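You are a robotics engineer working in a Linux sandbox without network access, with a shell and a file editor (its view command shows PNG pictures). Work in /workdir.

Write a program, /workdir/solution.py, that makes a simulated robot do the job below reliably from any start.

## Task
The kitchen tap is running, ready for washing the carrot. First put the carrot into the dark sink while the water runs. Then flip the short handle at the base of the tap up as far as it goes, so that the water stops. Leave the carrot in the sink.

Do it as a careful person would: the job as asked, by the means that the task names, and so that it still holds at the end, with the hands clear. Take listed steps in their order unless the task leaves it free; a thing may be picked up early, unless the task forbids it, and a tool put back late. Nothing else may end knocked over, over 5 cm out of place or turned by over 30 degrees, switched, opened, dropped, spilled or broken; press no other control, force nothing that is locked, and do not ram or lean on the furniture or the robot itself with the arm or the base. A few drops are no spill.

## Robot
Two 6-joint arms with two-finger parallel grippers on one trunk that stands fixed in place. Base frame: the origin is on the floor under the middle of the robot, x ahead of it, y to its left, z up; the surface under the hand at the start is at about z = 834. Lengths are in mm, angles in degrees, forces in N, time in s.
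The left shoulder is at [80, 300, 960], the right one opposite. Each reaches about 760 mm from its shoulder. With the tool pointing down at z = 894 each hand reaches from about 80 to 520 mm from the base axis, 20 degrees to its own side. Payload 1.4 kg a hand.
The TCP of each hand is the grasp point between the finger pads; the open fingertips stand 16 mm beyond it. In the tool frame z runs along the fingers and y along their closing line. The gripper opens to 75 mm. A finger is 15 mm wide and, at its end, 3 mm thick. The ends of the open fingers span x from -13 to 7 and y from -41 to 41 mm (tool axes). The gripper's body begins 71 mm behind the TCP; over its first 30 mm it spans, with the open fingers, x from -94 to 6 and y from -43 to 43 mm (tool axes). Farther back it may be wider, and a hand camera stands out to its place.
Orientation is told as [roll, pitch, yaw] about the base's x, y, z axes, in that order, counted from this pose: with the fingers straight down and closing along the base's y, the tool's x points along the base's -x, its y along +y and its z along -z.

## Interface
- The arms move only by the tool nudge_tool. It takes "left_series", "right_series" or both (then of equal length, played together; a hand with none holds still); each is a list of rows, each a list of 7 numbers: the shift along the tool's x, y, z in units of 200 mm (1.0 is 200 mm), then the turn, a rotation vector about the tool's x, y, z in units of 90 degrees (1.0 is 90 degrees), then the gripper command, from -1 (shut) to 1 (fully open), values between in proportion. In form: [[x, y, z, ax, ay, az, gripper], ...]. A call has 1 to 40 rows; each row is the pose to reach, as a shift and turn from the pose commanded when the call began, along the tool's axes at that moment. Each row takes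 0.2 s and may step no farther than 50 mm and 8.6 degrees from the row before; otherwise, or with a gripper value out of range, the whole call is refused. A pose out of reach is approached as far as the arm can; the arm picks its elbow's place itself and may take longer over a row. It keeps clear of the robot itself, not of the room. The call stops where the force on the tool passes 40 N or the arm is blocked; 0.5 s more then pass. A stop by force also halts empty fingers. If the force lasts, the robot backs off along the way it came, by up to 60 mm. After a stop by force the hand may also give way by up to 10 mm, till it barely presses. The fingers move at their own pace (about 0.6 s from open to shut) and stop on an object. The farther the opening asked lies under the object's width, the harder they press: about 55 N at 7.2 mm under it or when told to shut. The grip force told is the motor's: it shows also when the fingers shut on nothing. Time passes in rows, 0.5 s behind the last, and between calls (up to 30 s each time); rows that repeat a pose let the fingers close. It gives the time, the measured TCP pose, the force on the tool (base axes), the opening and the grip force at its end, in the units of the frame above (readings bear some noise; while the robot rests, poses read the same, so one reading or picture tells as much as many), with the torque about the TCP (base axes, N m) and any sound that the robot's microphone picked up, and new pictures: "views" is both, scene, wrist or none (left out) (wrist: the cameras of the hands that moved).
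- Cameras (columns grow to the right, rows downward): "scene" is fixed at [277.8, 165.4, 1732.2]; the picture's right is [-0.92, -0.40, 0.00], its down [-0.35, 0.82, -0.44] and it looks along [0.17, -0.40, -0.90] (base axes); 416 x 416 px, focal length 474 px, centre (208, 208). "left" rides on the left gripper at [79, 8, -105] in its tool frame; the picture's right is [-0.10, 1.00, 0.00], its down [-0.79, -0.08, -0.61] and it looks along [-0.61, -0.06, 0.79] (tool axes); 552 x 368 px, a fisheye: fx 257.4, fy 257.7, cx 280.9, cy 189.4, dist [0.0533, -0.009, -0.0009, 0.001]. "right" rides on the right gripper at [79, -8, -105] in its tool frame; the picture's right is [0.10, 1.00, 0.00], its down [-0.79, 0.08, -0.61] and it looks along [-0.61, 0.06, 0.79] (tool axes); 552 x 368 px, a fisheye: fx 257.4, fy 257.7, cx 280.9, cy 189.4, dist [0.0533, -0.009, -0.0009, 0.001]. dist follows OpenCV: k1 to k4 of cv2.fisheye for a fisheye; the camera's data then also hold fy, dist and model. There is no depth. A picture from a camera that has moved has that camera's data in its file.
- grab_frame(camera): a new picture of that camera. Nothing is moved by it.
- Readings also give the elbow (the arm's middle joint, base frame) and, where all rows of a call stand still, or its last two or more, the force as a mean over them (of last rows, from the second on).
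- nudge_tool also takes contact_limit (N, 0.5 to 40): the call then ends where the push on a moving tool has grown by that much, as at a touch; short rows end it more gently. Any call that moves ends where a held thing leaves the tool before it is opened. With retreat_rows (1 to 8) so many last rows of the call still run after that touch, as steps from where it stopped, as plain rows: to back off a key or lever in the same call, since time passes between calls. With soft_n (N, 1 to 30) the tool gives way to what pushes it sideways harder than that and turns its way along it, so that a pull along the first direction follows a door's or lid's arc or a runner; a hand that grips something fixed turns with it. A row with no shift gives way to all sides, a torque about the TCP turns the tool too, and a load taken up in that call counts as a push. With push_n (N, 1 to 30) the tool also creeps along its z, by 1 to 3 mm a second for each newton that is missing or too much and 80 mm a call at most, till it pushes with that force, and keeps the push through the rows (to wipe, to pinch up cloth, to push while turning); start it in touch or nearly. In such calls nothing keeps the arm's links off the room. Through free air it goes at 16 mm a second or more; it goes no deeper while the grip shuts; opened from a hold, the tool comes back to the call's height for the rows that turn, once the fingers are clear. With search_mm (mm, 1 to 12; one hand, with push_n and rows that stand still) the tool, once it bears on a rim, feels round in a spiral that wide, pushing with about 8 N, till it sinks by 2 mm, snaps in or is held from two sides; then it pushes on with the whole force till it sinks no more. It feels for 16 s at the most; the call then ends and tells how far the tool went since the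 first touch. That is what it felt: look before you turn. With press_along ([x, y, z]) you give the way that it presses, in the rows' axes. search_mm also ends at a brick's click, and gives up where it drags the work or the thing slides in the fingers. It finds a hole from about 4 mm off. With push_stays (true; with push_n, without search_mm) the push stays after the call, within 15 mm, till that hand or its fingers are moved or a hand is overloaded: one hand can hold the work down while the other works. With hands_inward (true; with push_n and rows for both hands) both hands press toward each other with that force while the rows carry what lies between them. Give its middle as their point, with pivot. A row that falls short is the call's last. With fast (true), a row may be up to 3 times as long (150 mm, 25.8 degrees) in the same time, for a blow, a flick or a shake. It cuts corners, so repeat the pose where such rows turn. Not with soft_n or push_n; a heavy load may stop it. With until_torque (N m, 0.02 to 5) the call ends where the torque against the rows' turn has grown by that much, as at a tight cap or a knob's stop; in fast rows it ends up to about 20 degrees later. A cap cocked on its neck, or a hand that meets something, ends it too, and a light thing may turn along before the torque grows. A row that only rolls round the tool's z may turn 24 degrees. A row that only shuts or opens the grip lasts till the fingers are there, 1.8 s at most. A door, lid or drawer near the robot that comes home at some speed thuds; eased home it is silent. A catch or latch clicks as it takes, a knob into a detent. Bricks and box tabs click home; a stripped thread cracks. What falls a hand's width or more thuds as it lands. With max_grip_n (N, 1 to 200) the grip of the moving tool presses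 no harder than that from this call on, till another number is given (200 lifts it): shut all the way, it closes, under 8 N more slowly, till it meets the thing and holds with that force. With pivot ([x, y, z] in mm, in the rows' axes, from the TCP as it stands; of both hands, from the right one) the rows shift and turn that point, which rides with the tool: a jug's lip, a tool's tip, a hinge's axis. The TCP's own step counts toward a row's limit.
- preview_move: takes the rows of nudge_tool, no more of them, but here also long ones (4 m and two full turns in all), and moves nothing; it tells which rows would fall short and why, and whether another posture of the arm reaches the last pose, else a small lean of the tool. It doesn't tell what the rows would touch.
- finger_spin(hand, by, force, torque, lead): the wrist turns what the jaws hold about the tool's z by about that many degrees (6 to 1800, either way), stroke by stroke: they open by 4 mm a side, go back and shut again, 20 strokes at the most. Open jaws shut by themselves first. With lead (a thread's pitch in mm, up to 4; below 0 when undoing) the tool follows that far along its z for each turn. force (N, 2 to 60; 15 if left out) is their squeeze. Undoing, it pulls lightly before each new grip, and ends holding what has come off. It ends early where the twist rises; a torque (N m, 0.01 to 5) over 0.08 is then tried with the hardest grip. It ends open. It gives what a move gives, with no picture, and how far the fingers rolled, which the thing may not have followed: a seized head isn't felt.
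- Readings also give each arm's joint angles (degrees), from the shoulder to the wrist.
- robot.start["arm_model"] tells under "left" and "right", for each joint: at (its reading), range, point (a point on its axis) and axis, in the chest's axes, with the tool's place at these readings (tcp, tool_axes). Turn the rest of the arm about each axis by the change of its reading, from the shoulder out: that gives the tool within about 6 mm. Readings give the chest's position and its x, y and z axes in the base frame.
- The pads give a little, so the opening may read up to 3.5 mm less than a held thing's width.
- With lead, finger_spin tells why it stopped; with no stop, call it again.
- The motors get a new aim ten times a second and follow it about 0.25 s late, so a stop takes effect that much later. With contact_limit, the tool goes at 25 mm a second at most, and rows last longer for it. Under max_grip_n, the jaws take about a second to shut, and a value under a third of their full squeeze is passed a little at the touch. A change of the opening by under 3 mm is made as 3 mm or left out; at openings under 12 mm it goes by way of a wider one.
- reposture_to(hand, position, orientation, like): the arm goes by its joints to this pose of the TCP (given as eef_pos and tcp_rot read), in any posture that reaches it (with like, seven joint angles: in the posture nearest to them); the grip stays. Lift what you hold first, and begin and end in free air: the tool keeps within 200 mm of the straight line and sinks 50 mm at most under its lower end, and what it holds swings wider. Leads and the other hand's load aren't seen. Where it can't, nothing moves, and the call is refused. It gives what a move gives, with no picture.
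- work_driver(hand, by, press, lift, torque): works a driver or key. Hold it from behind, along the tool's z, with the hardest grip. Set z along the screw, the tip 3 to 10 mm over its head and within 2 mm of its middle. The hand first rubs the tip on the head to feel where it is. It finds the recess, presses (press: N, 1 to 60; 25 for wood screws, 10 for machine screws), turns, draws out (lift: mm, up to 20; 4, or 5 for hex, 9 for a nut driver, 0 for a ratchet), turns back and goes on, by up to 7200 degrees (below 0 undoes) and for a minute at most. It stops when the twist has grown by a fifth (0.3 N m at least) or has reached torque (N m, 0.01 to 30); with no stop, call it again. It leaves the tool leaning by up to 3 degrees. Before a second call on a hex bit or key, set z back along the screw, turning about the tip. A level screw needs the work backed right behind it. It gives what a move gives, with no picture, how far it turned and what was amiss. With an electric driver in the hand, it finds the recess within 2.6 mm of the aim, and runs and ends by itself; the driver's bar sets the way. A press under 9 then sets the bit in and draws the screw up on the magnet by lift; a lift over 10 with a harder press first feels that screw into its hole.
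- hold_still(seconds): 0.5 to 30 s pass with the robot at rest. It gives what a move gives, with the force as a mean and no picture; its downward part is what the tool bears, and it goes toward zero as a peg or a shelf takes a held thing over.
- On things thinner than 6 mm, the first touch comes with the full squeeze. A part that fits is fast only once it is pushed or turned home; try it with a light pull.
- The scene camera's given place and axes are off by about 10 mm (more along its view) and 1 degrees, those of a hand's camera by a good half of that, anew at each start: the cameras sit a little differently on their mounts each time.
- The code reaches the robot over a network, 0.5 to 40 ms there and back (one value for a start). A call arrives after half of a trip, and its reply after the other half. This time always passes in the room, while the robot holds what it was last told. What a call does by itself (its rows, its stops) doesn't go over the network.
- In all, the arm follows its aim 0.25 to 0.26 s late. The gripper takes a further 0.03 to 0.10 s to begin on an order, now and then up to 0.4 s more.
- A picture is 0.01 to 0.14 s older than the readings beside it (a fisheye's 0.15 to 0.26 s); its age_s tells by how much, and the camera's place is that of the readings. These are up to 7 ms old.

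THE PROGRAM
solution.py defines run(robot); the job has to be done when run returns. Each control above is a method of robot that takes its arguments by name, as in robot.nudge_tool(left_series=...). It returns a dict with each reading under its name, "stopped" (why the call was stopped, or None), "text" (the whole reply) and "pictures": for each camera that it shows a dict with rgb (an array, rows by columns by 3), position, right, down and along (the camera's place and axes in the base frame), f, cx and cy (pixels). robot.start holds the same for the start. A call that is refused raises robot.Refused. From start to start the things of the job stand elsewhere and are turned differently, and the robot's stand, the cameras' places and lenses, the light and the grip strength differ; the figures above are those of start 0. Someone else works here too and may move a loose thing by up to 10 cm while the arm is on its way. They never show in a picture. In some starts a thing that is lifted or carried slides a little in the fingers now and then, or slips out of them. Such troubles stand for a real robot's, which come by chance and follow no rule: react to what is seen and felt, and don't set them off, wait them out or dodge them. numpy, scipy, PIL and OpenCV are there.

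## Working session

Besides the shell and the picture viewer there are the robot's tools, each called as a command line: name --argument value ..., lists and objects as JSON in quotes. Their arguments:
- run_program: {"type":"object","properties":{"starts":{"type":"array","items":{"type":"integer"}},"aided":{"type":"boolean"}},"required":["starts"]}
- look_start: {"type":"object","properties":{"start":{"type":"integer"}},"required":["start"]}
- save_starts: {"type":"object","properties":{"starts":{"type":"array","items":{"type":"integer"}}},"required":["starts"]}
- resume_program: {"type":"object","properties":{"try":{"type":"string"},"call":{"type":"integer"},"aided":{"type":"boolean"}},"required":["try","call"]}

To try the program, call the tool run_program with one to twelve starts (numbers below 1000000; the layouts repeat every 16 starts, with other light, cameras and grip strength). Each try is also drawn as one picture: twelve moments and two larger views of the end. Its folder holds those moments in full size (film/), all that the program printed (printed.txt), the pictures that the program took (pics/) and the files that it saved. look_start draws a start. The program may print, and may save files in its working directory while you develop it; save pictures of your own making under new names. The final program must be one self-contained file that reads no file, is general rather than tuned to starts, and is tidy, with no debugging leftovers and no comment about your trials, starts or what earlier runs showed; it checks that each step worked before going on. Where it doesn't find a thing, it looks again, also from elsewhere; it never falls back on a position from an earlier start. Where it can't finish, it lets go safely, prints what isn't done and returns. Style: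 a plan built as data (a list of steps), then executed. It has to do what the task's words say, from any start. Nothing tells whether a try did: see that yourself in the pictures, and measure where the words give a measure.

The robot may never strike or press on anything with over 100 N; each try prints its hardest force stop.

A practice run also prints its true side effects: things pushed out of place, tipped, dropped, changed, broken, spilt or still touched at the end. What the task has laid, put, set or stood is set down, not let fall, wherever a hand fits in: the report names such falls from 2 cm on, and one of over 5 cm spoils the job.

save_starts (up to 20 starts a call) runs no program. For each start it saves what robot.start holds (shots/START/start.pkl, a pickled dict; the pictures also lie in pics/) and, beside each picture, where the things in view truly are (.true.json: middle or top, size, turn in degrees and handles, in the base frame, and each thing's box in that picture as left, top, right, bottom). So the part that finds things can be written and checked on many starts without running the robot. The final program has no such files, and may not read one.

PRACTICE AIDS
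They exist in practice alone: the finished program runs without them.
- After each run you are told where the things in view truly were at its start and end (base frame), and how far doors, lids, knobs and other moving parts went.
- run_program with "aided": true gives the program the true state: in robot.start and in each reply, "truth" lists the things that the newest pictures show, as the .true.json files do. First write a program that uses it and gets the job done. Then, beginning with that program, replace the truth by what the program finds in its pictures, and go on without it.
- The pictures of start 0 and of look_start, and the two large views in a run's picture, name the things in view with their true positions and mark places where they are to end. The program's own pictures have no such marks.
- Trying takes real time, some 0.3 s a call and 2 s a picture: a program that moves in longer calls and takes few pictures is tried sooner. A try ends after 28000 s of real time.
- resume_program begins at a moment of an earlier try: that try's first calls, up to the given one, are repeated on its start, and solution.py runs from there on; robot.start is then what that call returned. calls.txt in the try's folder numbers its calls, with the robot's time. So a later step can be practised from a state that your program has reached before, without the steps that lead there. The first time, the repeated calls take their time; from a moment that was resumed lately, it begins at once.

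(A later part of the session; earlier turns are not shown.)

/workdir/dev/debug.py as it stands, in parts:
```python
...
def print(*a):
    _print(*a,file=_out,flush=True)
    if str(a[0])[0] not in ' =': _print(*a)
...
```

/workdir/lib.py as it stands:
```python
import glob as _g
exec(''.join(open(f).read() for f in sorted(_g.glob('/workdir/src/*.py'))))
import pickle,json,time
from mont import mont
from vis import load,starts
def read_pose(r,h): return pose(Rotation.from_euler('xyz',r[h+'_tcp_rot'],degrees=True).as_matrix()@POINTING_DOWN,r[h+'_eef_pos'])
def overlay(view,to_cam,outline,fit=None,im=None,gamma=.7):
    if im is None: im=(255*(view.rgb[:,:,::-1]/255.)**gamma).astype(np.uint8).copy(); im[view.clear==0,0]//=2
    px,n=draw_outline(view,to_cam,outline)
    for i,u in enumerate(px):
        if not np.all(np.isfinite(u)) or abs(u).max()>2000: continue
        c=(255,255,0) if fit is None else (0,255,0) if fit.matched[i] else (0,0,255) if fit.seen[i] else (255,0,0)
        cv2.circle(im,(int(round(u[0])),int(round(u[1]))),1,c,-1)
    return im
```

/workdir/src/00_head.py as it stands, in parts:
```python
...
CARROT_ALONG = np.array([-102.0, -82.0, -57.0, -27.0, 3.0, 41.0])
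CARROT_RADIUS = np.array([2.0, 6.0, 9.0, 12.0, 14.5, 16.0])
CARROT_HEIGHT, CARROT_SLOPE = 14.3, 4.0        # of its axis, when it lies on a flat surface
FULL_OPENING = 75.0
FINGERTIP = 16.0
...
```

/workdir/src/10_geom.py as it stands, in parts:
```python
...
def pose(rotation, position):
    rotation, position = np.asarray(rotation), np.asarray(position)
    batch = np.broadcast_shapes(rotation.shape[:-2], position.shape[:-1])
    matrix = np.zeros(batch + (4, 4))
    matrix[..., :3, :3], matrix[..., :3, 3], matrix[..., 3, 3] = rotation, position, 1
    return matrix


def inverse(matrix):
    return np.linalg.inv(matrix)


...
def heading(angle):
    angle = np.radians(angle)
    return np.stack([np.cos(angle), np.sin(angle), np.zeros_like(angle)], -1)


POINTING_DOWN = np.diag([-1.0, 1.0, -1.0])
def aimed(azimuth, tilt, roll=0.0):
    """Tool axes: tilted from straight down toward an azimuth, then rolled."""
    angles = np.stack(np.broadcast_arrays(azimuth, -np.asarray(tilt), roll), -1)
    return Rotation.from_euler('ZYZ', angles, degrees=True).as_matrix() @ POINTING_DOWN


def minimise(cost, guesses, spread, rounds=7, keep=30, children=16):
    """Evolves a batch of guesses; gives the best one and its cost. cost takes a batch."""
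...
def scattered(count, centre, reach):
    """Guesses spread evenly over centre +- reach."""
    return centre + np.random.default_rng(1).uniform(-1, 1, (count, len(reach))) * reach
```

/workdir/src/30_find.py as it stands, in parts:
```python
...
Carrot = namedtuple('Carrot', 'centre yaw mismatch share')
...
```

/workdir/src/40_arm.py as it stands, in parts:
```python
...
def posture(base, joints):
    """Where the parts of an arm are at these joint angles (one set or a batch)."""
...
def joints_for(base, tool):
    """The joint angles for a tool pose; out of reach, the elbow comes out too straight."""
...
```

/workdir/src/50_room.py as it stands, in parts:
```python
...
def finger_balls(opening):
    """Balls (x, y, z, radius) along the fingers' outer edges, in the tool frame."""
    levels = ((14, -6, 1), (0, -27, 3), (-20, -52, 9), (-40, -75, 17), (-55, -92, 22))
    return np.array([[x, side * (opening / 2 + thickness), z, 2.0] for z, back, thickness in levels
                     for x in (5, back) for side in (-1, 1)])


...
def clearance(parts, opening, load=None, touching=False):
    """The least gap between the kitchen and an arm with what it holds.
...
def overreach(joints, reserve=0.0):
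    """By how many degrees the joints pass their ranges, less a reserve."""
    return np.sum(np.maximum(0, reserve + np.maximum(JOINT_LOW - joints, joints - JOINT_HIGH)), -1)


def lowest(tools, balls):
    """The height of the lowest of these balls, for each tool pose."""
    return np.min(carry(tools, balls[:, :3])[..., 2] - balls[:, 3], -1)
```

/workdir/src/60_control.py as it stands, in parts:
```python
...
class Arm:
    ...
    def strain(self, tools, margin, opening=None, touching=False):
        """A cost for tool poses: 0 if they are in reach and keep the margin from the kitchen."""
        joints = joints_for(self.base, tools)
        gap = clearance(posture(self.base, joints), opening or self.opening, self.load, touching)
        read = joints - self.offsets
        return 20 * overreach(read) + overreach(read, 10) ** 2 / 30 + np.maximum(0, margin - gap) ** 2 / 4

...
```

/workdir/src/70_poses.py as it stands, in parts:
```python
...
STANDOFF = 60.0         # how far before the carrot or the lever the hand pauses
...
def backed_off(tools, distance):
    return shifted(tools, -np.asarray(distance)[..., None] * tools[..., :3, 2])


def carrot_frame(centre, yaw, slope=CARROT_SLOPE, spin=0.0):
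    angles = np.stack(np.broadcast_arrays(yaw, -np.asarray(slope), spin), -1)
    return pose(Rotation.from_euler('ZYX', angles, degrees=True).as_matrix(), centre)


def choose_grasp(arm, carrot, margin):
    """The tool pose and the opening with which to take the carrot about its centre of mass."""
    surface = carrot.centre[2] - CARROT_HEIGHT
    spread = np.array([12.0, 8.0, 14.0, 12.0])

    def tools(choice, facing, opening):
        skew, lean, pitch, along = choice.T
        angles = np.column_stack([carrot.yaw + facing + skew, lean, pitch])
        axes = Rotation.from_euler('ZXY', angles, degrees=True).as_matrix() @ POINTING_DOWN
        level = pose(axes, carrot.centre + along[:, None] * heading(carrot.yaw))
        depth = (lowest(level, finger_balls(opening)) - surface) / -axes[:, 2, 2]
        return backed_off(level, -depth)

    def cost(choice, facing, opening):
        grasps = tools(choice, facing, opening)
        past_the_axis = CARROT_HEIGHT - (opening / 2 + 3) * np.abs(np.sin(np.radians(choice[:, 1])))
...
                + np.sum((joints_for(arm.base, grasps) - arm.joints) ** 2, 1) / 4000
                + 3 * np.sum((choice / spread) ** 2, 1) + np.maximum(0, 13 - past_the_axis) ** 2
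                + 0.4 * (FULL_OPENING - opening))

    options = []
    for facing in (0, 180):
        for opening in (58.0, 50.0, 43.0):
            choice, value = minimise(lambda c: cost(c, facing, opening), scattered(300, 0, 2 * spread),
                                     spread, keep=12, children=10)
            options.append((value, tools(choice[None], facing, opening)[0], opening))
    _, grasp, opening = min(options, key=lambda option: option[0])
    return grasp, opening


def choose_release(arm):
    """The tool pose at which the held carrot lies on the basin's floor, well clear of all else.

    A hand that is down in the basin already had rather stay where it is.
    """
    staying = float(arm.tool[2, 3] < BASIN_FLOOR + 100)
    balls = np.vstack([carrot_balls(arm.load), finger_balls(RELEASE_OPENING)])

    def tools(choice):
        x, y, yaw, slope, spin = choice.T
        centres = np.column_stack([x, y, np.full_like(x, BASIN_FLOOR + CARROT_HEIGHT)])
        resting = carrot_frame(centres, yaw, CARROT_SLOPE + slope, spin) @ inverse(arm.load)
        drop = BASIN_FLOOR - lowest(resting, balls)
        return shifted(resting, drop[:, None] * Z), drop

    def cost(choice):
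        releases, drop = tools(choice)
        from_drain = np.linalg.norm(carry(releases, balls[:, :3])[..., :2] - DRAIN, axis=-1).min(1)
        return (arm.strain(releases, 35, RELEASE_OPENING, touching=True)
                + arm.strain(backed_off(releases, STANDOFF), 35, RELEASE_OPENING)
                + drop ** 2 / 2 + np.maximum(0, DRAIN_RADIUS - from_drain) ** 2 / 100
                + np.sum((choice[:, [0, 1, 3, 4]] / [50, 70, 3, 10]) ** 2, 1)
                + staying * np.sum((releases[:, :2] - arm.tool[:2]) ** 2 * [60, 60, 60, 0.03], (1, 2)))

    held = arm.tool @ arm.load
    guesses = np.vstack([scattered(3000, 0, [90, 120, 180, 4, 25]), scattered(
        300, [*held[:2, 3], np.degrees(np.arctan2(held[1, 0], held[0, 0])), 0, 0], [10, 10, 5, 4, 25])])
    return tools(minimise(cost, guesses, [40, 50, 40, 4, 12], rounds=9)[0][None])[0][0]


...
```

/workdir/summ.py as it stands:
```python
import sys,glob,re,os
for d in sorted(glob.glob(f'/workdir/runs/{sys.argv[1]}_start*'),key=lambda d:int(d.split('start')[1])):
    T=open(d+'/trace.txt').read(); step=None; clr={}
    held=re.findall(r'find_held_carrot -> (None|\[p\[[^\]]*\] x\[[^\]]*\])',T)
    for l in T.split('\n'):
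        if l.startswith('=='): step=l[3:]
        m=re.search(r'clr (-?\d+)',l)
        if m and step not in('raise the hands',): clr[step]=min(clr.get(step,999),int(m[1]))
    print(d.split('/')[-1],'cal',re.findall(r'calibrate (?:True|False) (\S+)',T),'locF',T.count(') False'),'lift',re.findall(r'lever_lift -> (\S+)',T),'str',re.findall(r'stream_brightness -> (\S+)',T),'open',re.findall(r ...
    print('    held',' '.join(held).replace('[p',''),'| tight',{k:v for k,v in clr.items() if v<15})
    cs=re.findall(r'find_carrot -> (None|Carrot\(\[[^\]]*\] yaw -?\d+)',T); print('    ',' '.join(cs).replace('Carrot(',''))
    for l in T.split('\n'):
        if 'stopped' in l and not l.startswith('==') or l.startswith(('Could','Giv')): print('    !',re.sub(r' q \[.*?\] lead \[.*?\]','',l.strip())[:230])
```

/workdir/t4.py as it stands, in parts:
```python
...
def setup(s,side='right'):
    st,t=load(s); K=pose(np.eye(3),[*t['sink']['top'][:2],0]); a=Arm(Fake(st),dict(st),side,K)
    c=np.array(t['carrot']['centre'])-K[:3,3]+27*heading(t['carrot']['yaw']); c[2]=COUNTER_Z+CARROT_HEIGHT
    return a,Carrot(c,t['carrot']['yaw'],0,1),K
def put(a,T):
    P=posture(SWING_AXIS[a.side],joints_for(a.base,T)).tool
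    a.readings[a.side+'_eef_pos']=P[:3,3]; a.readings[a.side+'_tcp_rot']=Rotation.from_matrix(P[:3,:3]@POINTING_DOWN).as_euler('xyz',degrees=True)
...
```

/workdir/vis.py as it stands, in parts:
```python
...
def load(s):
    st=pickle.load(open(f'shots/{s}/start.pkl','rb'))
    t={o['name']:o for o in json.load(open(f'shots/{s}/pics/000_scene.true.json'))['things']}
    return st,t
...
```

run_program --starts '[9,12,103,105,108,118,125,129]'

```text
start 9: the program ran to its end; ended at 122 s after 73 calls; force stops 0; side effects: none; picture: runs/012_start9/film.png
truly, at the start (base frame, mm): carrot middle [531.0, -257.0, 850.0], turned 159.0 degrees; sink top [574.0, 118.0, 661.0], turned -90.0 degrees; kitchen tap lever middle [722.0, 68.0, 883.0], turned to 35.0 degrees (shut 0.0, open 35.0); laundry soap bottle middle [515.0, 458.0, 916.0], turned -80.0 degrees; air freshener pot middle [535.0, 570.0, 990.0], turned -90.0 degrees; sink plug middle [650.0, -50.0, 676.0], turned -90.0 degrees; middle fridge door middle [359.0, -604.0, 834.0], turned to 0.0 degrees (shut 0.0, open 92.0); pothos plant middle [640.0, 588.0, 1116.0], turned -90.0 degrees; kitchen tap spout middle [698.0, 43.0, 1072.0], turned to 0.0 degrees (shut 0.0, open -45.0); left sink cabinet door middle [329.0, 331.0, 448.0], turned to 0.0 degrees (shut 0.0, open 90.0)
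truly, at the end (base frame, mm): carrot middle [552.0, 149.0, 674.0], turned -90.0 degrees; sink top [574.0, 118.0, 661.0], turned -90.0 degrees; kitchen tap lever middle [728.0, 73.0, 903.0], turned to 0.0 degrees (shut 0.0, open 35.0); laundry soap bottle middle [515.0, 458.0, 916.0], turned -80.0 degrees; air freshener pot middle [535.0, 570.0, 990.0], turned -90.0 degrees; middle fridge door middle [359.0, -604.0, 834.0], turned to 0.0 degrees (shut 0.0, open 92.0)
truly, parts that move: kitchen tap lever turns from 0 (shut) to 35 (open) degrees: 35 at the start, -0 to 35 on the way, 0 at the end; middle fridge door turns from 0 (shut) to 92 (open) degrees: 0 at the start, 0 to 0 on the way, 0 at the end; kitchen tap spout turns from 0 (shut) to -45 (open) degrees: 0 at the start, 0 to 0 on the way, 0 at the end; left sink cabinet door turns from 0 (shut) to 90 (open) degrees: 0 at the start, 0 to 0 on the way, 0 at the end; chiller drawer slides from 0 (shut) to 271 (open) mm: 0 at the start, 0 to 0 on the way, 0 at the end; right sink cabinet door turns from 0 (shut) to 90 (open) degrees: 0 at the start, 0 to 0 on the way, 0 at the end
The carrot lies in the sink and the tap is shut.

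start 12: the program ran to its end; ended at 123 s after 73 calls; force stops 0; side effects: none; picture: runs/012_start12/film.png
truly, at the start (base frame, mm): carrot middle [509.0, -223.0, 850.0], turned -25.0 degrees; sink top [574.0, 118.0, 661.0], turned -90.0 degrees; kitchen tap lever middle [722.0, 68.0, 883.0], turned to 35.0 degrees (shut 0.0, open 35.0); laundry soap bottle middle [515.0, 458.0, 916.0], turned -80.0 degrees; air freshener pot middle [535.0, 570.0, 990.0], turned -90.0 degrees; sink plug middle [650.0, -50.0, 676.0], turned -90.0 degrees; middle fridge door middle [359.0, -604.0, 834.0], turned to 0.0 degrees (shut 0.0, open 92.0); pothos plant middle [640.0, 588.0, 1116.0], turned -90.0 degrees; kitchen tap spout middle [698.0, 43.0, 1072.0], turned to 0.0 degrees (shut 0.0, open -45.0); left sink cabinet door middle [329.0, 331.0, 448.0], turned to 0.0 degrees (shut 0.0, open 90.0)
truly, at the end (base frame, mm): carrot middle [574.0, 84.0, 681.0], turned 89.0 degrees; sink top [574.0, 118.0, 661.0], turned -90.0 degrees; kitchen tap lever middle [728.0, 73.0, 903.0], turned to 0.0 degrees (shut 0.0, open 35.0); laundry soap bottle middle [515.0, 458.0, 916.0], turned -80.0 degrees; air freshener pot middle [535.0, 570.0, 990.0], turned -90.0 degrees; middle fridge door middle [359.0, -604.0, 834.0], turned to 0.0 degrees (shut 0.0, open 92.0)
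truly, parts that move: kitchen tap lever turns from 0 (shut) to 35 (open) degrees: 35 at the start, -0 to 35 on the way, 0 at the end; middle fridge door turns from 0 (shut) to 92 (open) degrees: 0 at the start, 0 to 0 on the way, 0 at the end; kitchen tap spout turns from 0 (shut) to -45 (open) degrees: 0 at the start, 0 to 0 on the way, 0 at the end; left sink cabinet door turns from 0 (shut) to 90 (open) degrees: 0 at the start, 0 to 0 on the way, 0 at the end
The carrot lies in the sink and the tap is shut.

start 103: the program ran to its end; ended at 119 s after 73 calls; force stops 0; side effects: none; picture: runs/012_start103/film.png
truly, at the start (base frame, mm): carrot middle [443.0, -375.0, 850.0], turned -13.0 degrees; sink top [524.0, 18.0, 661.0], turned -90.0 degrees; kitchen tap lever middle [672.0, -32.0, 883.0], turned to 35.0 degrees (shut 0.0, open 35.0); laundry soap bottle middle [465.0, 358.0, 916.0], turned -80.0 degrees; air freshener pot middle [485.0, 470.0, 990.0], turned -90.0 degrees; sink plug middle [600.0, -150.0, 676.0], turned -90.0 degrees; pothos plant middle [590.0, 488.0, 1116.0], turned -90.0 degrees; kitchen tap spout middle [648.0, -57.0, 1072.0], turned to 0.0 degrees (shut 0.0, open -45.0); middle fridge door middle [309.0, -704.0, 834.0], turned to 0.0 degrees (shut 0.0, open 92.0); chiller drawer middle [493.0, -689.0, 750.0], slid to 0.0 (shut 0.0, open 271.0); left sink cabinet door middle [279.0, 231.0, 448.0], turned to 0.0 degrees (shut 0.0, open 90.0)
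truly, at the end (base frame, mm): carrot middle [512.0, -84.0, 677.0], turned 73.0 degrees; sink top [524.0, 18.0, 661.0], turned -90.0 degrees; kitchen tap lever middle [678.0, -27.0, 903.0], turned to 0.0 degrees (shut 0.0, open 35.0); laundry soap bottle middle [465.0, 358.0, 916.0], turned -80.0 degrees; air freshener pot middle [485.0, 470.0, 990.0], turned -90.0 degrees; pothos plant middle [590.0, 488.0, 1116.0], turned -90.0 degrees
truly, parts that move: kitchen tap lever turns from 0 (shut) to 35 (open) degrees: 35 at the start, -0 to 35 on the way, 0 at the end; kitchen tap spout turns from 0 (shut) to -45 (open) degrees: 0 at the start, 0 to 0 on the way, 0 at the end; middle fridge door turns from 0 (shut) to 92 (open) degrees: 0 at the start, 0 to 0 on the way, 0 at the end; chiller drawer slides from 0 (shut) to 271 (open) mm: 0 at the start, 0 to 0 on the way, 0 at the end; left sink cabinet door turns from 0 (shut) to 90 (open) degrees: 0 at the start, 0 to 0 on the way, 0 at the end; right sink cabinet door turns from 0 (shut) to 90 (open) degrees: 0 at the start, 0 to 0 on the way, 0 at the end
The carrot lies in the sink and the tap is shut.

start 105: the program ran to its end; ended at 124 s after 74 calls; force stops 0; side effects: none; picture: runs/012_start105/film.png
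truly, at the start (base frame, mm): carrot middle [531.0, -257.0, 850.0], turned 159.0 degrees; sink top [574.0, 118.0, 661.0], turned -90.0 degrees; kitchen tap lever middle [722.0, 68.0, 883.0], turned to 35.0 degrees (shut 0.0, open 35.0); laundry soap bottle middle [515.0, 458.0, 916.0], turned -80.0 degrees; air freshener pot middle [535.0, 570.0, 990.0], turned -90.0 degrees; sink plug middle [650.0, -50.0, 676.0], turned -90.0 degrees; middle fridge door middle [359.0, -604.0, 834.0], turned to 0.0 degrees (shut 0.0, open 92.0); pothos plant middle [640.0, 588.0, 1116.0], turned -90.0 degrees; kitchen tap spout middle [698.0, 43.0, 1072.0], turned to 0.0 degrees (shut 0.0, open -45.0); left sink cabinet door middle [329.0, 331.0, 448.0], turned to 0.0 degrees (shut 0.0, open 90.0)
truly, at the end (base frame, mm): carrot middle [552.0, 146.0, 676.0], turned -89.0 degrees; sink top [574.0, 118.0, 661.0], turned -90.0 degrees; kitchen tap lever middle [728.0, 73.0, 903.0], turned to 0.0 degrees (shut 0.0, open 35.0); laundry soap bottle middle [515.0, 458.0, 916.0], turned -80.0 degrees; air freshener pot middle [535.0, 570.0, 990.0], turned -90.0 degrees; middle fridge door middle [359.0, -604.0, 834.0], turned to 0.0 degrees (shut 0.0, open 92.0)
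truly, parts that move: kitchen tap lever turns from 0 (shut) to 35 (open) degrees: 35 at the start, -0 to 35 on the way, 0 at the end; middle fridge door turns from 0 (shut) to 92 (open) degrees: 0 at the start, 0 to 0 on the way, 0 at the end; kitchen tap spout turns from 0 (shut) to -45 (open) degrees: 0 at the start, 0 to 0 on the way, 0 at the end; left sink cabinet door turns from 0 (shut) to 90 (open) degrees: 0 at the start, 0 to 0 on the way, 0 at the end; chiller drawer slides from 0 (shut) to 271 (open) mm: 0 at the start, 0 to 0 on the way, 0 at the end; right sink cabinet door turns from 0 (shut) to 90 (open) degrees: 0 at the start, 0 to 0 on the way, 0 at the end
The carrot lies in the sink and the tap is shut.

start 108: the program ran to its end; ended at 121 s after 73 calls; force stops 0; side effects: none; picture: runs/012_start108/film.png
truly, at the start (base frame, mm): carrot middle [509.0, -223.0, 850.0], turned -25.0 degrees; sink top [574.0, 118.0, 661.0], turned -90.0 degrees; kitchen tap lever middle [722.0, 68.0, 883.0], turned to 35.0 degrees (shut 0.0, open 35.0); laundry soap bottle middle [515.0, 458.0, 916.0], turned -80.0 degrees; air freshener pot middle [535.0, 570.0, 990.0], turned -90.0 degrees; sink plug middle [650.0, -50.0, 676.0], turned -90.0 degrees; middle fridge door middle [359.0, -604.0, 834.0], turned to 0.0 degrees (shut 0.0, open 92.0); pothos plant middle [640.0, 588.0, 1116.0], turned -90.0 degrees; kitchen tap spout middle [698.0, 43.0, 1072.0], turned to 0.0 degrees (shut 0.0, open -45.0); left sink cabinet door middle [329.0, 331.0, 448.0], turned to 0.0 degrees (shut 0.0, open 90.0)
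truly, at the end (base frame, mm): carrot middle [603.0, 85.0, 672.0], turned 83.0 degrees; sink top [574.0, 118.0, 661.0], turned -90.0 degrees; kitchen tap lever middle [728.0, 73.0, 903.0], turned to 0.0 degrees (shut 0.0, open 35.0); laundry soap bottle middle [515.0, 458.0, 916.0], turned -80.0 degrees; air freshener pot middle [535.0, 570.0, 990.0], turned -90.0 degrees; middle fridge door middle [359.0, -604.0, 834.0], turned to 0.0 degrees (shut 0.0, open 92.0)
truly, parts that move: kitchen tap lever turns from 0 (shut) to 35 (open) degrees: 35 at the start, -0 to 35 on the way, 0 at the end; middle fridge door turns from 0 (shut) to 92 (open) degrees: 0 at the start, 0 to 0 on the way, 0 at the end; kitchen tap spout turns from 0 (shut) to -45 (open) degrees: 0 at the start, 0 to 0 on the way, 0 at the end; left sink cabinet door turns from 0 (shut) to 90 (open) degrees: 0 at the start, 0 to 0 on the way, 0 at the end; right sink cabinet door turns from 0 (shut) to 90 (open) degrees: 0 at the start, 0 to 0 on the way, 0 at the end; chiller drawer slides from 0 (shut) to 271 (open) mm: 0 at the start, 0 to 0 on the way, 0 at the end
The carrot lies in the sink and the tap is shut.

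start 118: the program ran to its end; ended at 122 s after 73 calls; force stops 0; side effects: none; picture: runs/012_start118/film.png
truly, at the start (base frame, mm): carrot middle [516.0, -216.0, 850.0], turned -8.0 degrees; sink top [524.0, 68.0, 661.0], turned -90.0 degrees; kitchen tap lever middle [672.0, 18.0, 883.0], turned to 35.0 degrees (shut 0.0, open 35.0); laundry soap bottle middle [465.0, 408.0, 916.0], turned -80.0 degrees; air freshener pot middle [485.0, 520.0, 990.0], turned -90.0 degrees; middle fridge door middle [309.0, -654.0, 834.0], turned to 0.0 degrees (shut 0.0, open 92.0); pothos plant middle [590.0, 538.0, 1116.0], turned -90.0 degrees; sink plug middle [600.0, -100.0, 676.0], turned -90.0 degrees; kitchen tap spout middle [648.0, -7.0, 1072.0], turned to 0.0 degrees (shut 0.0, open -45.0)
truly, at the end (base frame, mm): carrot middle [505.0, 21.0, 676.0], turned 93.0 degrees; sink top [524.0, 68.0, 661.0], turned -90.0 degrees; kitchen tap lever middle [678.0, 23.0, 903.0], turned to 0.0 degrees (shut 0.0, open 35.0); laundry soap bottle middle [465.0, 408.0, 916.0], turned -80.0 degrees; air freshener pot middle [485.0, 520.0, 990.0], turned -90.0 degrees; middle fridge door middle [309.0, -654.0, 834.0], turned to 0.0 degrees (shut 0.0, open 92.0)
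truly, parts that move: kitchen tap lever turns from 0 (shut) to 35 (open) degrees: 35 at the start, -0 to 35 on the way, 0 at the end; middle fridge door turns from 0 (shut) to 92 (open) degrees: 0 at the start, 0 to 0 on the way, 0 at the end; kitchen tap spout turns from 0 (shut) to -45 (open) degrees: 0 at the start, 0 to 0 on the way, 0 at the end; right sink cabinet door turns from 0 (shut) to 90 (open) degrees: 0 at the start, 0 to 0 on the way, 0 at the end
The carrot lies in the sink and the tap is shut.

start 125: the program ran to its end; ended at 123 s after 73 calls; force stops 0; side effects: none; picture: runs/012_start125/film.png
truly, at the start (base frame, mm): carrot middle [541.0, -247.0, 851.0], turned -86.0 degrees; sink top [524.0, 68.0, 661.0], turned -90.0 degrees; kitchen tap lever middle [672.0, 18.0, 883.0], turned to 35.0 degrees (shut 0.0, open 35.0); laundry soap bottle middle [465.0, 408.0, 916.0], turned -80.0 degrees; air freshener pot middle [485.0, 520.0, 990.0], turned -90.0 degrees; middle fridge door middle [309.0, -654.0, 834.0], turned to 0.0 degrees (shut 0.0, open 92.0); pothos plant middle [590.0, 538.0, 1116.0], turned -90.0 degrees; sink plug middle [600.0, -100.0, 676.0], turned -90.0 degrees; kitchen tap spout middle [648.0, -7.0, 1072.0], turned to 0.0 degrees (shut 0.0, open -45.0)
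truly, at the end (base frame, mm): carrot middle [492.0, 41.0, 674.0], turned -69.0 degrees; sink top [524.0, 68.0, 661.0], turned -90.0 degrees; kitchen tap lever middle [678.0, 23.0, 903.0], turned to 0.0 degrees (shut 0.0, open 35.0); laundry soap bottle middle [465.0, 408.0, 916.0], turned -80.0 degrees; air freshener pot middle [485.0, 520.0, 990.0], turned -90.0 degrees; middle fridge door middle [309.0, -654.0, 834.0], turned to 0.0 degrees (shut 0.0, open 92.0)
truly, parts that move: kitchen tap lever turns from 0 (shut) to 35 (open) degrees: 35 at the start, -0 to 35 on the way, 0 at the end; middle fridge door turns from 0 (shut) to 92 (open) degrees: 0 at the start, 0 to 0 on the way, 0 at the end; kitchen tap spout turns from 0 (shut) to -45 (open) degrees: 0 at the start, 0 to 0 on the way, 0 at the end
The carrot lies in the sink and the tap is shut.

start 129: the program ran to its end; ended at 118 s after 70 calls; force stops 0; side effects: none; picture: runs/012_start129/film.png
truly, at the start (base frame, mm): carrot middle [414.0, -204.0, 850.0], turned -122.0 degrees; sink top [574.0, 118.0, 661.0], turned -90.0 degrees; kitchen tap lever middle [722.0, 68.0, 883.0], turned to 35.0 degrees (shut 0.0, open 35.0); laundry soap bottle middle [515.0, 458.0, 916.0], turned -80.0 degrees; air freshener pot middle [535.0, 570.0, 990.0], turned -90.0 degrees; sink plug middle [650.0, -50.0, 676.0], turned -90.0 degrees; middle fridge door middle [359.0, -604.0, 834.0], turned to 0.0 degrees (shut 0.0, open 92.0); pothos plant middle [640.0, 588.0, 1116.0], turned -90.0 degrees; kitchen tap spout middle [698.0, 43.0, 1072.0], turned to 0.0 degrees (shut 0.0, open -45.0); left sink cabinet door middle [329.0, 331.0, 448.0], turned to 0.0 degrees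 (shut 0.0, open 90.0)
truly, at the end (base frame, mm): carrot middle [533.0, 29.0, 677.0], turned 99.0 degrees; sink top [574.0, 118.0, 661.0], turned -90.0 degrees; kitchen tap lever middle [728.0, 73.0, 903.0], turned to 0.0 degrees (shut 0.0, open 35.0); laundry soap bottle middle [515.0, 458.0, 916.0], turned -80.0 degrees; air freshener pot middle [535.0, 570.0, 990.0], turned -90.0 degrees; middle fridge door middle [359.0, -604.0, 834.0], turned to 0.0 degrees (shut 0.0, open 92.0)
truly, parts that move: kitchen tap lever turns from 0 (shut) to 35 (open) degrees: 35 at the start, -0 to 35 on the way, 0 at the end; middle fridge door turns from 0 (shut) to 92 (open) degrees: 0 at the start, 0 to 0 on the way, 0 at the end; kitchen tap spout turns from 0 (shut) to -45 (open) degrees: 0 at the start, 0 to 0 on the way, 0 at the end; left sink cabinet door turns from 0 (shut) to 90 (open) degrees: 0 at the start, 0 to 0 on the way, 0 at the end; chiller drawer slides from 0 (shut) to 271 (open) mm: 0 at the start, 0 to 0 on the way, 0 at the end; right sink cabinet door turns from 0 (shut) to 90 (open) degrees: 0 at the start, 0 to 0 on the way, 0 at the end
The carrot lies in the sink and the tap is shut.
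```

```bash
cd /workdir; python summ.py 012
```

```text
012_start9 cal ['0.88', '0.88'] locF 0 lift ['0.00', '35.00'] str ['1.00', '0.00'] open ['58', '58']
    held [-1.1 -0.8 5.6] x[8.8 0.5 -4.8] [-3.1 -1.1 5.2] x[8.7 0.6 -4.9] | tight {}
     [-72.0 -363.3 848.3] yaw 158 [-71.9 -363.0 848.3] yaw 158 [-7.9 42.2 675.3] yaw -93
012_start12 cal ['0.95', '0.94'] locF 0 lift ['0.50', '35.50'] str ['1.21', '0.00'] open ['58', '58']
    held [5.0 -0.7 6.2] x[-9.4 0.6 3.4] [10.0 -0.6 6.7] x[-9.7 0.6 2.3] | tight {'lift the lever': 14}
     [-45.2 -348.1 848.3] yaw -25 [-43.6 -350.8 848.3] yaw -26 [13.9 -7.6 675.3] yaw 89
012_start103 cal ['0.89', '0.91'] locF 0 lift ['0.00', '34.00'] str ['1.09', '0.02'] open ['43', '43']
    held [-7.0 -0.2 7.0] x[-9.9 -0.6 -1.5] [-6.7 -0.1 9.2] x[-9.9 -0.6 -1.1] | tight {}
     [-62.5 -395.0 848.3] yaw -14 [-54.5 -397.9 848.3] yaw -13 [-3.2 -63.6 675.3] yaw 72
012_start105 cal ['0.94', '0.93'] locF 0 lift ['0.50', '35.50'] str ['1.07', '0.01'] open ['58', '58']
    held [-3.3 -2.5 5.1] x[8.9 0.4 -4.5] [-0.7 -1.2 4.4] x[8.9 0.1 -4.5] | tight {}
     [-70.9 -364.0 848.3] yaw 158 [-70.8 -364.5 848.3] yaw 158 [-7.4 19.9 675.3] yaw -95
012_start108 cal ['0.95', '0.90'] locF 0 lift ['0.50', '35.00'] str ['1.08', '0.01'] open ['58', '58']
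    held [2.4 -0.4 8.1] x[-9.3 0.6 3.5] [5.4 -0.8 9.4] x[-9.6 0.4 2.8] | tight {'lift the lever': 14}
     [-44.4 -349.1 848.3] yaw -25 [-43.7 -350.0 848.3] yaw -25 [34.8 -2.9 675.3] yaw 78
012_start118 cal ['0.93', '0.90'] locF 0 lift ['0.00', '34.00'] str ['1.13', '0.01'] open ['58', '58']
    held [2.1 1.1 5.4] x[-9.9 -0.3 1.2] [6.8 1.5 4.1] x[-10.0 -0.3 0.8] | tight {}
     [13.8 -287.4 848.3] yaw -9 [22.5 -288.2 848.3] yaw -8 [-14.7 -15.0 675.3] yaw 96
012_start125 cal ['0.95', '0.91'] locF 0 lift ['0.50', '35.00'] str ['1.07', '0.02'] open ['58', '58']
    held [-3.8 0.5 5.7] x[-10.0 -0.6 0.4] [0.8 0.3 6.1] x[-10.0 -0.6 0.5] | tight {}
     [18.3 -336.3 848.3] yaw -87 [21.0 -335.4 848.3] yaw -87 [-17.8 -42.9 675.3] yaw -75
012_start129 cal ['0.94', '0.93'] locF 0 lift ['0.50', '35.00'] str ['1.13', '0.02'] open ['58', '58']
    held [11.4 0.4 5.8] x[9.9 -0.7 1.2] [12.6 1.5 8.0] x[10.0 -0.6 0.6] | tight {'lift the lever': 14}
     [-173.7 -347.8 848.3] yaw -122 [-173.5 -347.0 848.3] yaw -123 [-37.4 -53.0 675.3] yaw 98
```

View /workdir/runs/012_start12/film.png

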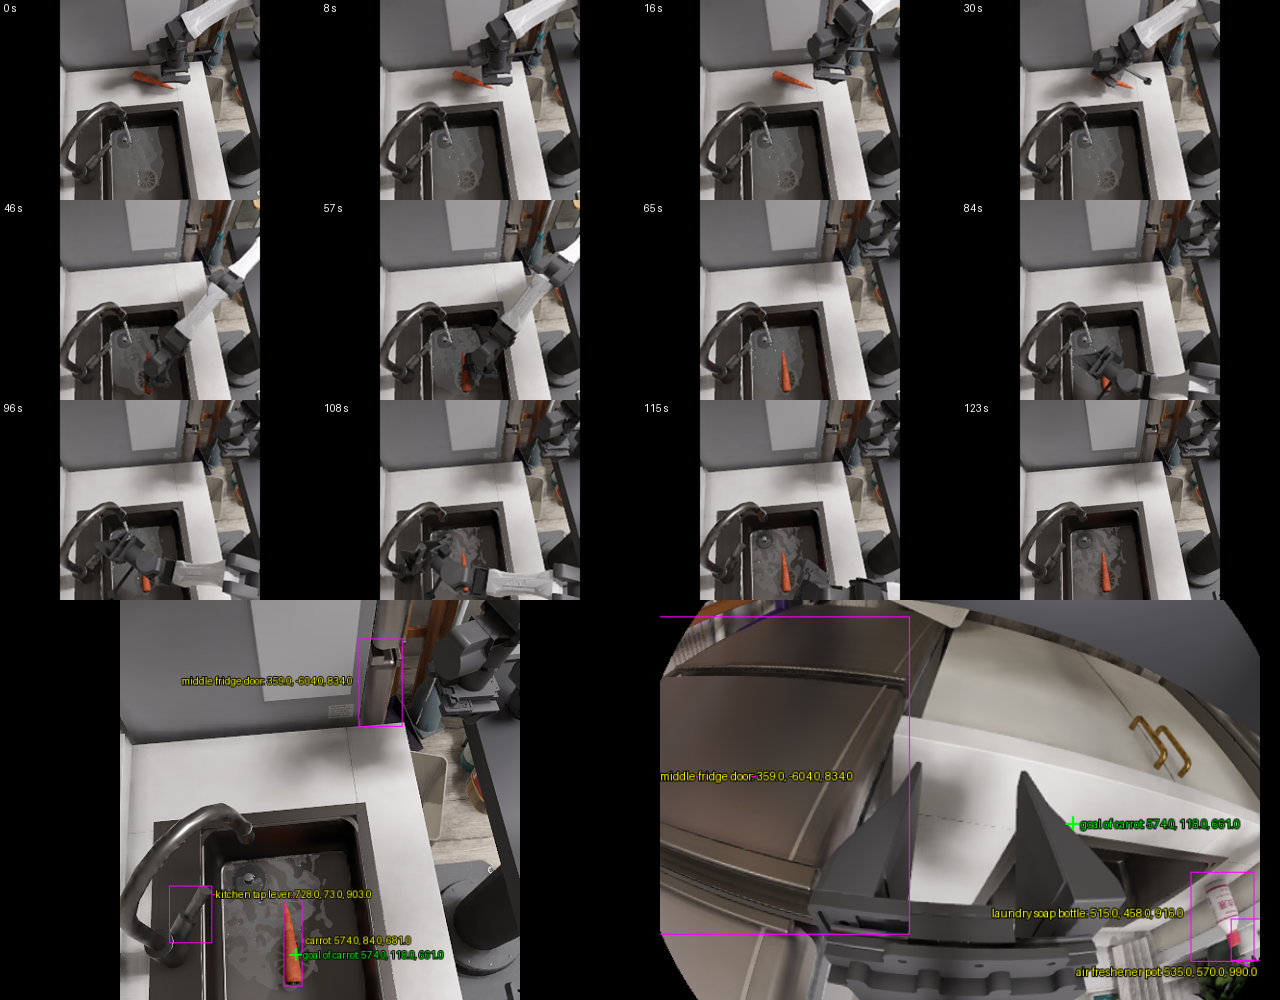

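```bash
cd /workdir && cat > t5.py <<'E'
from t4 import *
import sys
rng=np.random.default_rng(int(sys.argv[1])); out=[]
arms={s:setup(s) for s in range(16)}
while len(out)<int(sys.argv[2]):
    s=rng.integers(16); a,car,K=arms[s]
    c=car.centre+rng.uniform(30,100)*heading(rng.uniform(0,360)); yaw=car.yaw+rng.uniform(-20,20)
    pts=c+CARROT_ALONG[:,None]*heading(yaw)
    if np.any(pts[:,1]-CARROT_RADIUS<-425) or np.any(pts[:,0]<-274) or np.any(pts[:,1]>-217): continue
    put(a,pose(aimed(0,15),[-190,-280,1000]))
    g,o=choose_grasp(a,Carrot(c,yaw,0,1),20)[:2]; q=joints_for(a.base,g); rel=inverse(g)@carrot_frame(c,yaw)
    h=joints_for(a.base,backed_off(g,60))
    clr=min(clearance(posture(a.base,q),o,None,True),clearance(posture(a.base,h),o)); over=max(overreach(q),overreach(h))
    skew=np.degrees(np.arcsin(abs(rel[1,0])))
    out.append((s,*c[:2],yaw,o,clr,over,*rel[:3,3],skew,np.degrees(np.arccos(-g[2,2]))))
np.save(f'tmp/feas{sys.argv[1]}.npy',out)
E
export OMP_NUM_THREADS=1 OPENBLAS_NUM_THREADS=1; (python t5.py 1 100 & python t5.py 2 100; wait); python - <<'E'
import numpy as np
np.set_printoptions(suppress=True,linewidth=200,precision=0)
A=np.vstack([np.load(f'/workdir/tmp/feas{k}.npy') for k in (1,2)])
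print('s x y yaw open clr over relx rely relz skew tilt')
bad=A[(A[:,5]<14)|(A[:,6]>0)|(A[:,9]>9)|(abs(A[:,7])>14)|(A[:,10]>12)]
print(len(A),len(bad)); print(bad[np.argsort(bad[:,2])])
E
```

```text
s x y yaw open clr over relx rely relz skew tilt
200 17
[[  11. -125. -399.  170.   43.   14.    0.  -12.   -2.   10.    7.   16.]
 [  11. -177. -398.  167.   43.   12.    0.    2.    1.    6.   19.   13.]
 [  12.  -27. -396.  -13.   43.   16.    0.  -12.   -1.   16.    4.   39.]
 [   9.  -52. -395.  172.   43.   16.    0.  -10.   -0.   13.    1.   34.]
 [  11.  -85. -385.  167.   43.   18.    0.   -7.   -1.    9.    5.   27.]
 [  15. -117. -383.  -20.   43.   18.    0.   -7.   -2.    8.   13.   19.]
 [   7. -107. -381.  -18.   50.   18.    0.   -7.   -2.    4.   18.    5.]
 [   5.  -50. -372.  -24.   58.   17.    0.   -9.   -3.    8.   16.   14.]
 [  11. -136. -370.  156.   58.   19.    0.   -8.   -3.    6.   17.   12.]
 [   1. -220. -369. -103.   58.   19.    0.    8.   -0.    9.    0.   29.]
 [  15. -168. -368.  -30.   58.   18.    0.  -10.   -4.    5.   21.    7.]
 [   9.    2. -363.  170.   58.   17.    0.   -4.    2.    9.   21.   36.]
 [   5. -136. -357.  -37.   58.   19.    0.  -10.   -3.    7.   17.   13.]
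 [   9.   13. -353.  141.   58.   20.    0.    3.   -1.    4.   16.   17.]
 [   9.   14. -352.  157.   58.   18.    0.   -8.    1.   10.    3.   36.]
 [   8.   73. -336.   45.   58.   19.    0.    2.   -1.    4.   16.   17.]
 [   4.  -33. -323.   77.   58.   19.    0.    4.    1.    5.   13.    9.]]
```

```bash
cd /workdir && python - <<'E'
p='src/70_poses.py'; s=open(p).read()
old=s[s.index("def choose_grasp"):s.index("def choose_release")]
new='''def choose_grasp(arm, carrot, margin):
    """The tool pose and the opening with which to take the carrot about its centre of mass.

    The fingertips go down to the surface. The hand leans as far as the room round it calls
    for, but the less the better: leaning fingers do not reach as far past the carrot's axis.
    """
    surface, lying = carrot.centre[2] - CARROT_HEIGHT, carrot_frame(carrot.centre, carrot.yaw)
    spread = np.array([12.0, 8.0, 14.0, 12.0])

    def tools(choice, facing, opening):
        skew, lean, pitch, along = choice.T
        angles = np.column_stack([carrot.yaw + facing + skew, lean, pitch])
        axes = Rotation.from_euler('ZXY', angles, degrees=True).as_matrix() @ POINTING_DOWN
        level = pose(axes, carrot.centre + along[:, None] * heading(carrot.yaw))
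        depth = (lowest(level, finger_balls(opening)) - surface) / -axes[:, 2, 2]
        return backed_off(level, -depth)

    def cost(choice, facing, opening):
        grasps = tools(choice, facing, opening)
        held = inverse(grasps) @ lying
        past_the_axis = FINGERTIP - held[:, 2, 3] + held[:, 0, 3] * held[:, 2, 0] / held[:, 0, 0]
        return (arm.strain(grasps, margin, opening, touching=True)
                + arm.strain(backed_off(grasps, STANDOFF), margin, opening)
                + np.sum((joints_for(arm.base, grasps) - arm.joints) ** 2, 1) / 4000
                + 3 * np.sum((choice / spread) ** 2, 1) + 0.4 * (FULL_OPENING - opening)
                + np.maximum(0, 13 - past_the_axis) ** 2)

    options = []
    for facing in (0, 180):
        for opening in (58.0, 50.0, 43.0):
            choice, value = minimise(partial(cost, facing=facing, opening=opening),
                                     scattered(300, 0, 2 * spread), spread, keep=12, children=10)
            options.append((value, tools(choice[None], facing, opening)[0], opening))
    _, grasp, opening = min(options, key=lambda option: option[0])
    return grasp, opening


'''
s=s.replace(old,new); open(p,'w').write(s)
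E
export OMP_NUM_THREADS=1 OPENBLAS_NUM_THREADS=1; python t4.py | tail -16; (python t5.py 1 100 & python t5.py 2 100; wait); cat > t5b.py <<'E'
import numpy as np
np.set_printoptions(suppress=True,linewidth=200,precision=0)
A=np.vstack([np.load(f'/workdir/tmp/feas{k}.npy') for k in (1,2)])
print('s x y yaw open clr over relx rely relz skew tilt')
bad=A[(A[:,5]<14)|(A[:,6]>0)|(A[:,9]>9)|(abs(A[:,7])>14)|(A[:,10]>15)]
print(len(A),len(bad)); print(bad[np.argsort(bad[:,2])])
E
python t5b.py
```

```text
0 [524. -32.] start clr 75 [ -93.7 -271.7] 162.0 | open 58.0 q [-2. 36. 88. 57. -0. 15.] clr 40 hover 60 z [  0.   0. -10.] rel [0.1 0.  1.8]
1 [574. 118.] start clr 26 [-174.3 -344.9] -122.0 | open 58.0 q [ 20.  42.  80.  69.   8. -28.] clr 18 hover 31 z [-1.3 -2.  -9.7] rel [ 7.8 -1.2  5.8]
2 [574. 118.] start clr 26 [-150.2 -370.9] -36.0 | open 58.0 q [  25.   19.  122.   32.   23. -109.] clr 19 hover 37 z [ 2.7 -3.1 -9.1] rel [ 4.1 -1.   5.1]
3 [574. 118.] start clr 26 [-173.9 -385.1] -42.0 | open 58.0 q [  26.   15.  128.   31.   26. -110.] clr 17 hover 27 z [ 2.8 -3.6 -8.9] rel [ 4.  -0.4  7.1]
4 [574. 118.] start clr 26 [ -77.1 -300.2] 73.0 | open 58.0 q [ 19.  48.  65.  63.  -1. -53.] clr 22 hover 20 z [  0.4   0.3 -10. ] rel [ 0.3 -0.   2.8]
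5 [524.  68.] start clr 0 [-128.4 -316.7] -33.0 | open 58.0 q [  4.  27. 101.  52.   0.  37.] clr 25 hover 27 z [  0.1  -0.  -10. ] rel [-0.  -0.   1.8]
6 [524.  68.] start clr -1 [  18.7 -287.8] -8.0 | open 58.0 q [ 9. 56. 51. 64.  2. 16.] clr 40 hover 45 z [ 1.7 -0.1 -9.9] rel [-1.2 -0.   3.1]
7 [524.  18.] start clr 60 [ -54.7 -399.1] -13.0 | open 43.0 q [-5. 45. 72. 62. 14. -5.] clr 14 hover 29 z [ 0.  -2.4 -9.7] rel [-1.8 -0.4  7. ]
8 [524.  68.] start clr -1 [  35.1 -328.7] 27.0 | open 58.0 q [  5.  58.  47.  64.  -3. -21.] clr 31 hover 29 z [ 1.8  0.7 -9.8] rel [-0.5  0.   3. ]
9 [574. 118.] start clr 26 [ -68.2 -365.3] 159.0 | open 58.0 q [10. 29. 98. 29. 12. 21.] clr 19 hover 27 z [ 4.2 -1.4 -8.9] rel [-8.5 -1.1  8.4]
10 [524.  18.] start clr 60 [ -87.7 -339. ] 156.0 | open 58.0 q [-5. 37. 86. 57.  1. 18.] clr 20 hover 21 z [  0.1  -0.2 -10. ] rel [-0.3 -0.   2.2]
11 [574. 118.] start clr 26 [-150.6 -328.9] 151.0 | open 58.0 q [11. 30. 96. 50.  3. 40.] clr 20 hover 28 z [ 0.9 -0.4 -9.9] rel [-1.2 -0.   2.5]
12 [574. 118.] start clr 28 [ -40.5 -352.4] -25.0 | open 58.0 q [13. 33. 94. 26. 21. 34.] clr 19 hover 41 z [ 4.9 -2.5 -8.4] rel [-5.5  0.2  6.5]
13 [524.  68.] start clr 0 [  18.9 -341.9] -86.0 | open 58.0 q [ 3. 51. 60. 67. 12. 88.] clr 20 hover 25 z [ 0.5 -2.1 -9.8] rel [-3.1 -0.1  4.3]
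14 [524.  68.] start clr 1 [ -49.3 -290.6] 43.0 | open 58.0 q [ 13.  45.  72.  62.  -1. -29.] clr 40 hover 45 z [  0.3   0.2 -10. ] rel [-0.3  0.   2.1]
15 [574. 118.] start clr 26 [-138.6 -346.2] -20.0 | open 58.0 q [10. 29. 97. 45.  5. 29.] clr 20 hover 23 z [ 1.6 -0.6 -9.8] rel [-1.4 -0.   2.7]
s x y yaw open clr over relx rely relz skew tilt
200 14
[[  11. -125. -399.  170.   43.   16.    0.  -19.   -3.   11.    7.   15.]
 [  11. -177. -398.  167.   43.   13.    0.    3.    1.    7.   17.   13.]
 [  12.  -27. -396.  -13.   43.   15.    0.   -2.   -0.    9.    6.   43.]
 [   9.  -52. -395.  172.   43.   17.    0.  -17.   -1.   17.    2.   33.]
 [  11.  -85. -385.  167.   50.   17.    0.  -13.   -2.   12.    7.   25.]
 [   7. -107. -381.  -18.   43.   19.    0.   -2.   -1.    3.   18.    4.]
 [  11. -136. -370.  156.   58.   18.    0.  -10.   -3.    7.   16.   10.]
 [  15. -168. -368.  -30.   50.   18.    0.   -6.   -2.    4.   20.    7.]
 [   9.    2. -363.  170.   58.   17.    0.   -8.    4.   12.   20.   37.]
 [   5. -136. -357.  -37.   58.   18.    0.   -8.   -3.    4.   22.    6.]
 [   2. -106. -355.  -37.   58.   18.    0.   -9.   -2.    6.   15.   17.]
 [   9.   13. -353.  141.   58.   20.    0.    3.   -1.    4.   16.   17.]
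 [   9.   14. -352.  157.   58.   18.    0.   -9.    1.   10.    4.   36.]
 [   8.   73. -336.   45.   58.   20.    0.    4.   -1.    3.   18.   18.]]
```

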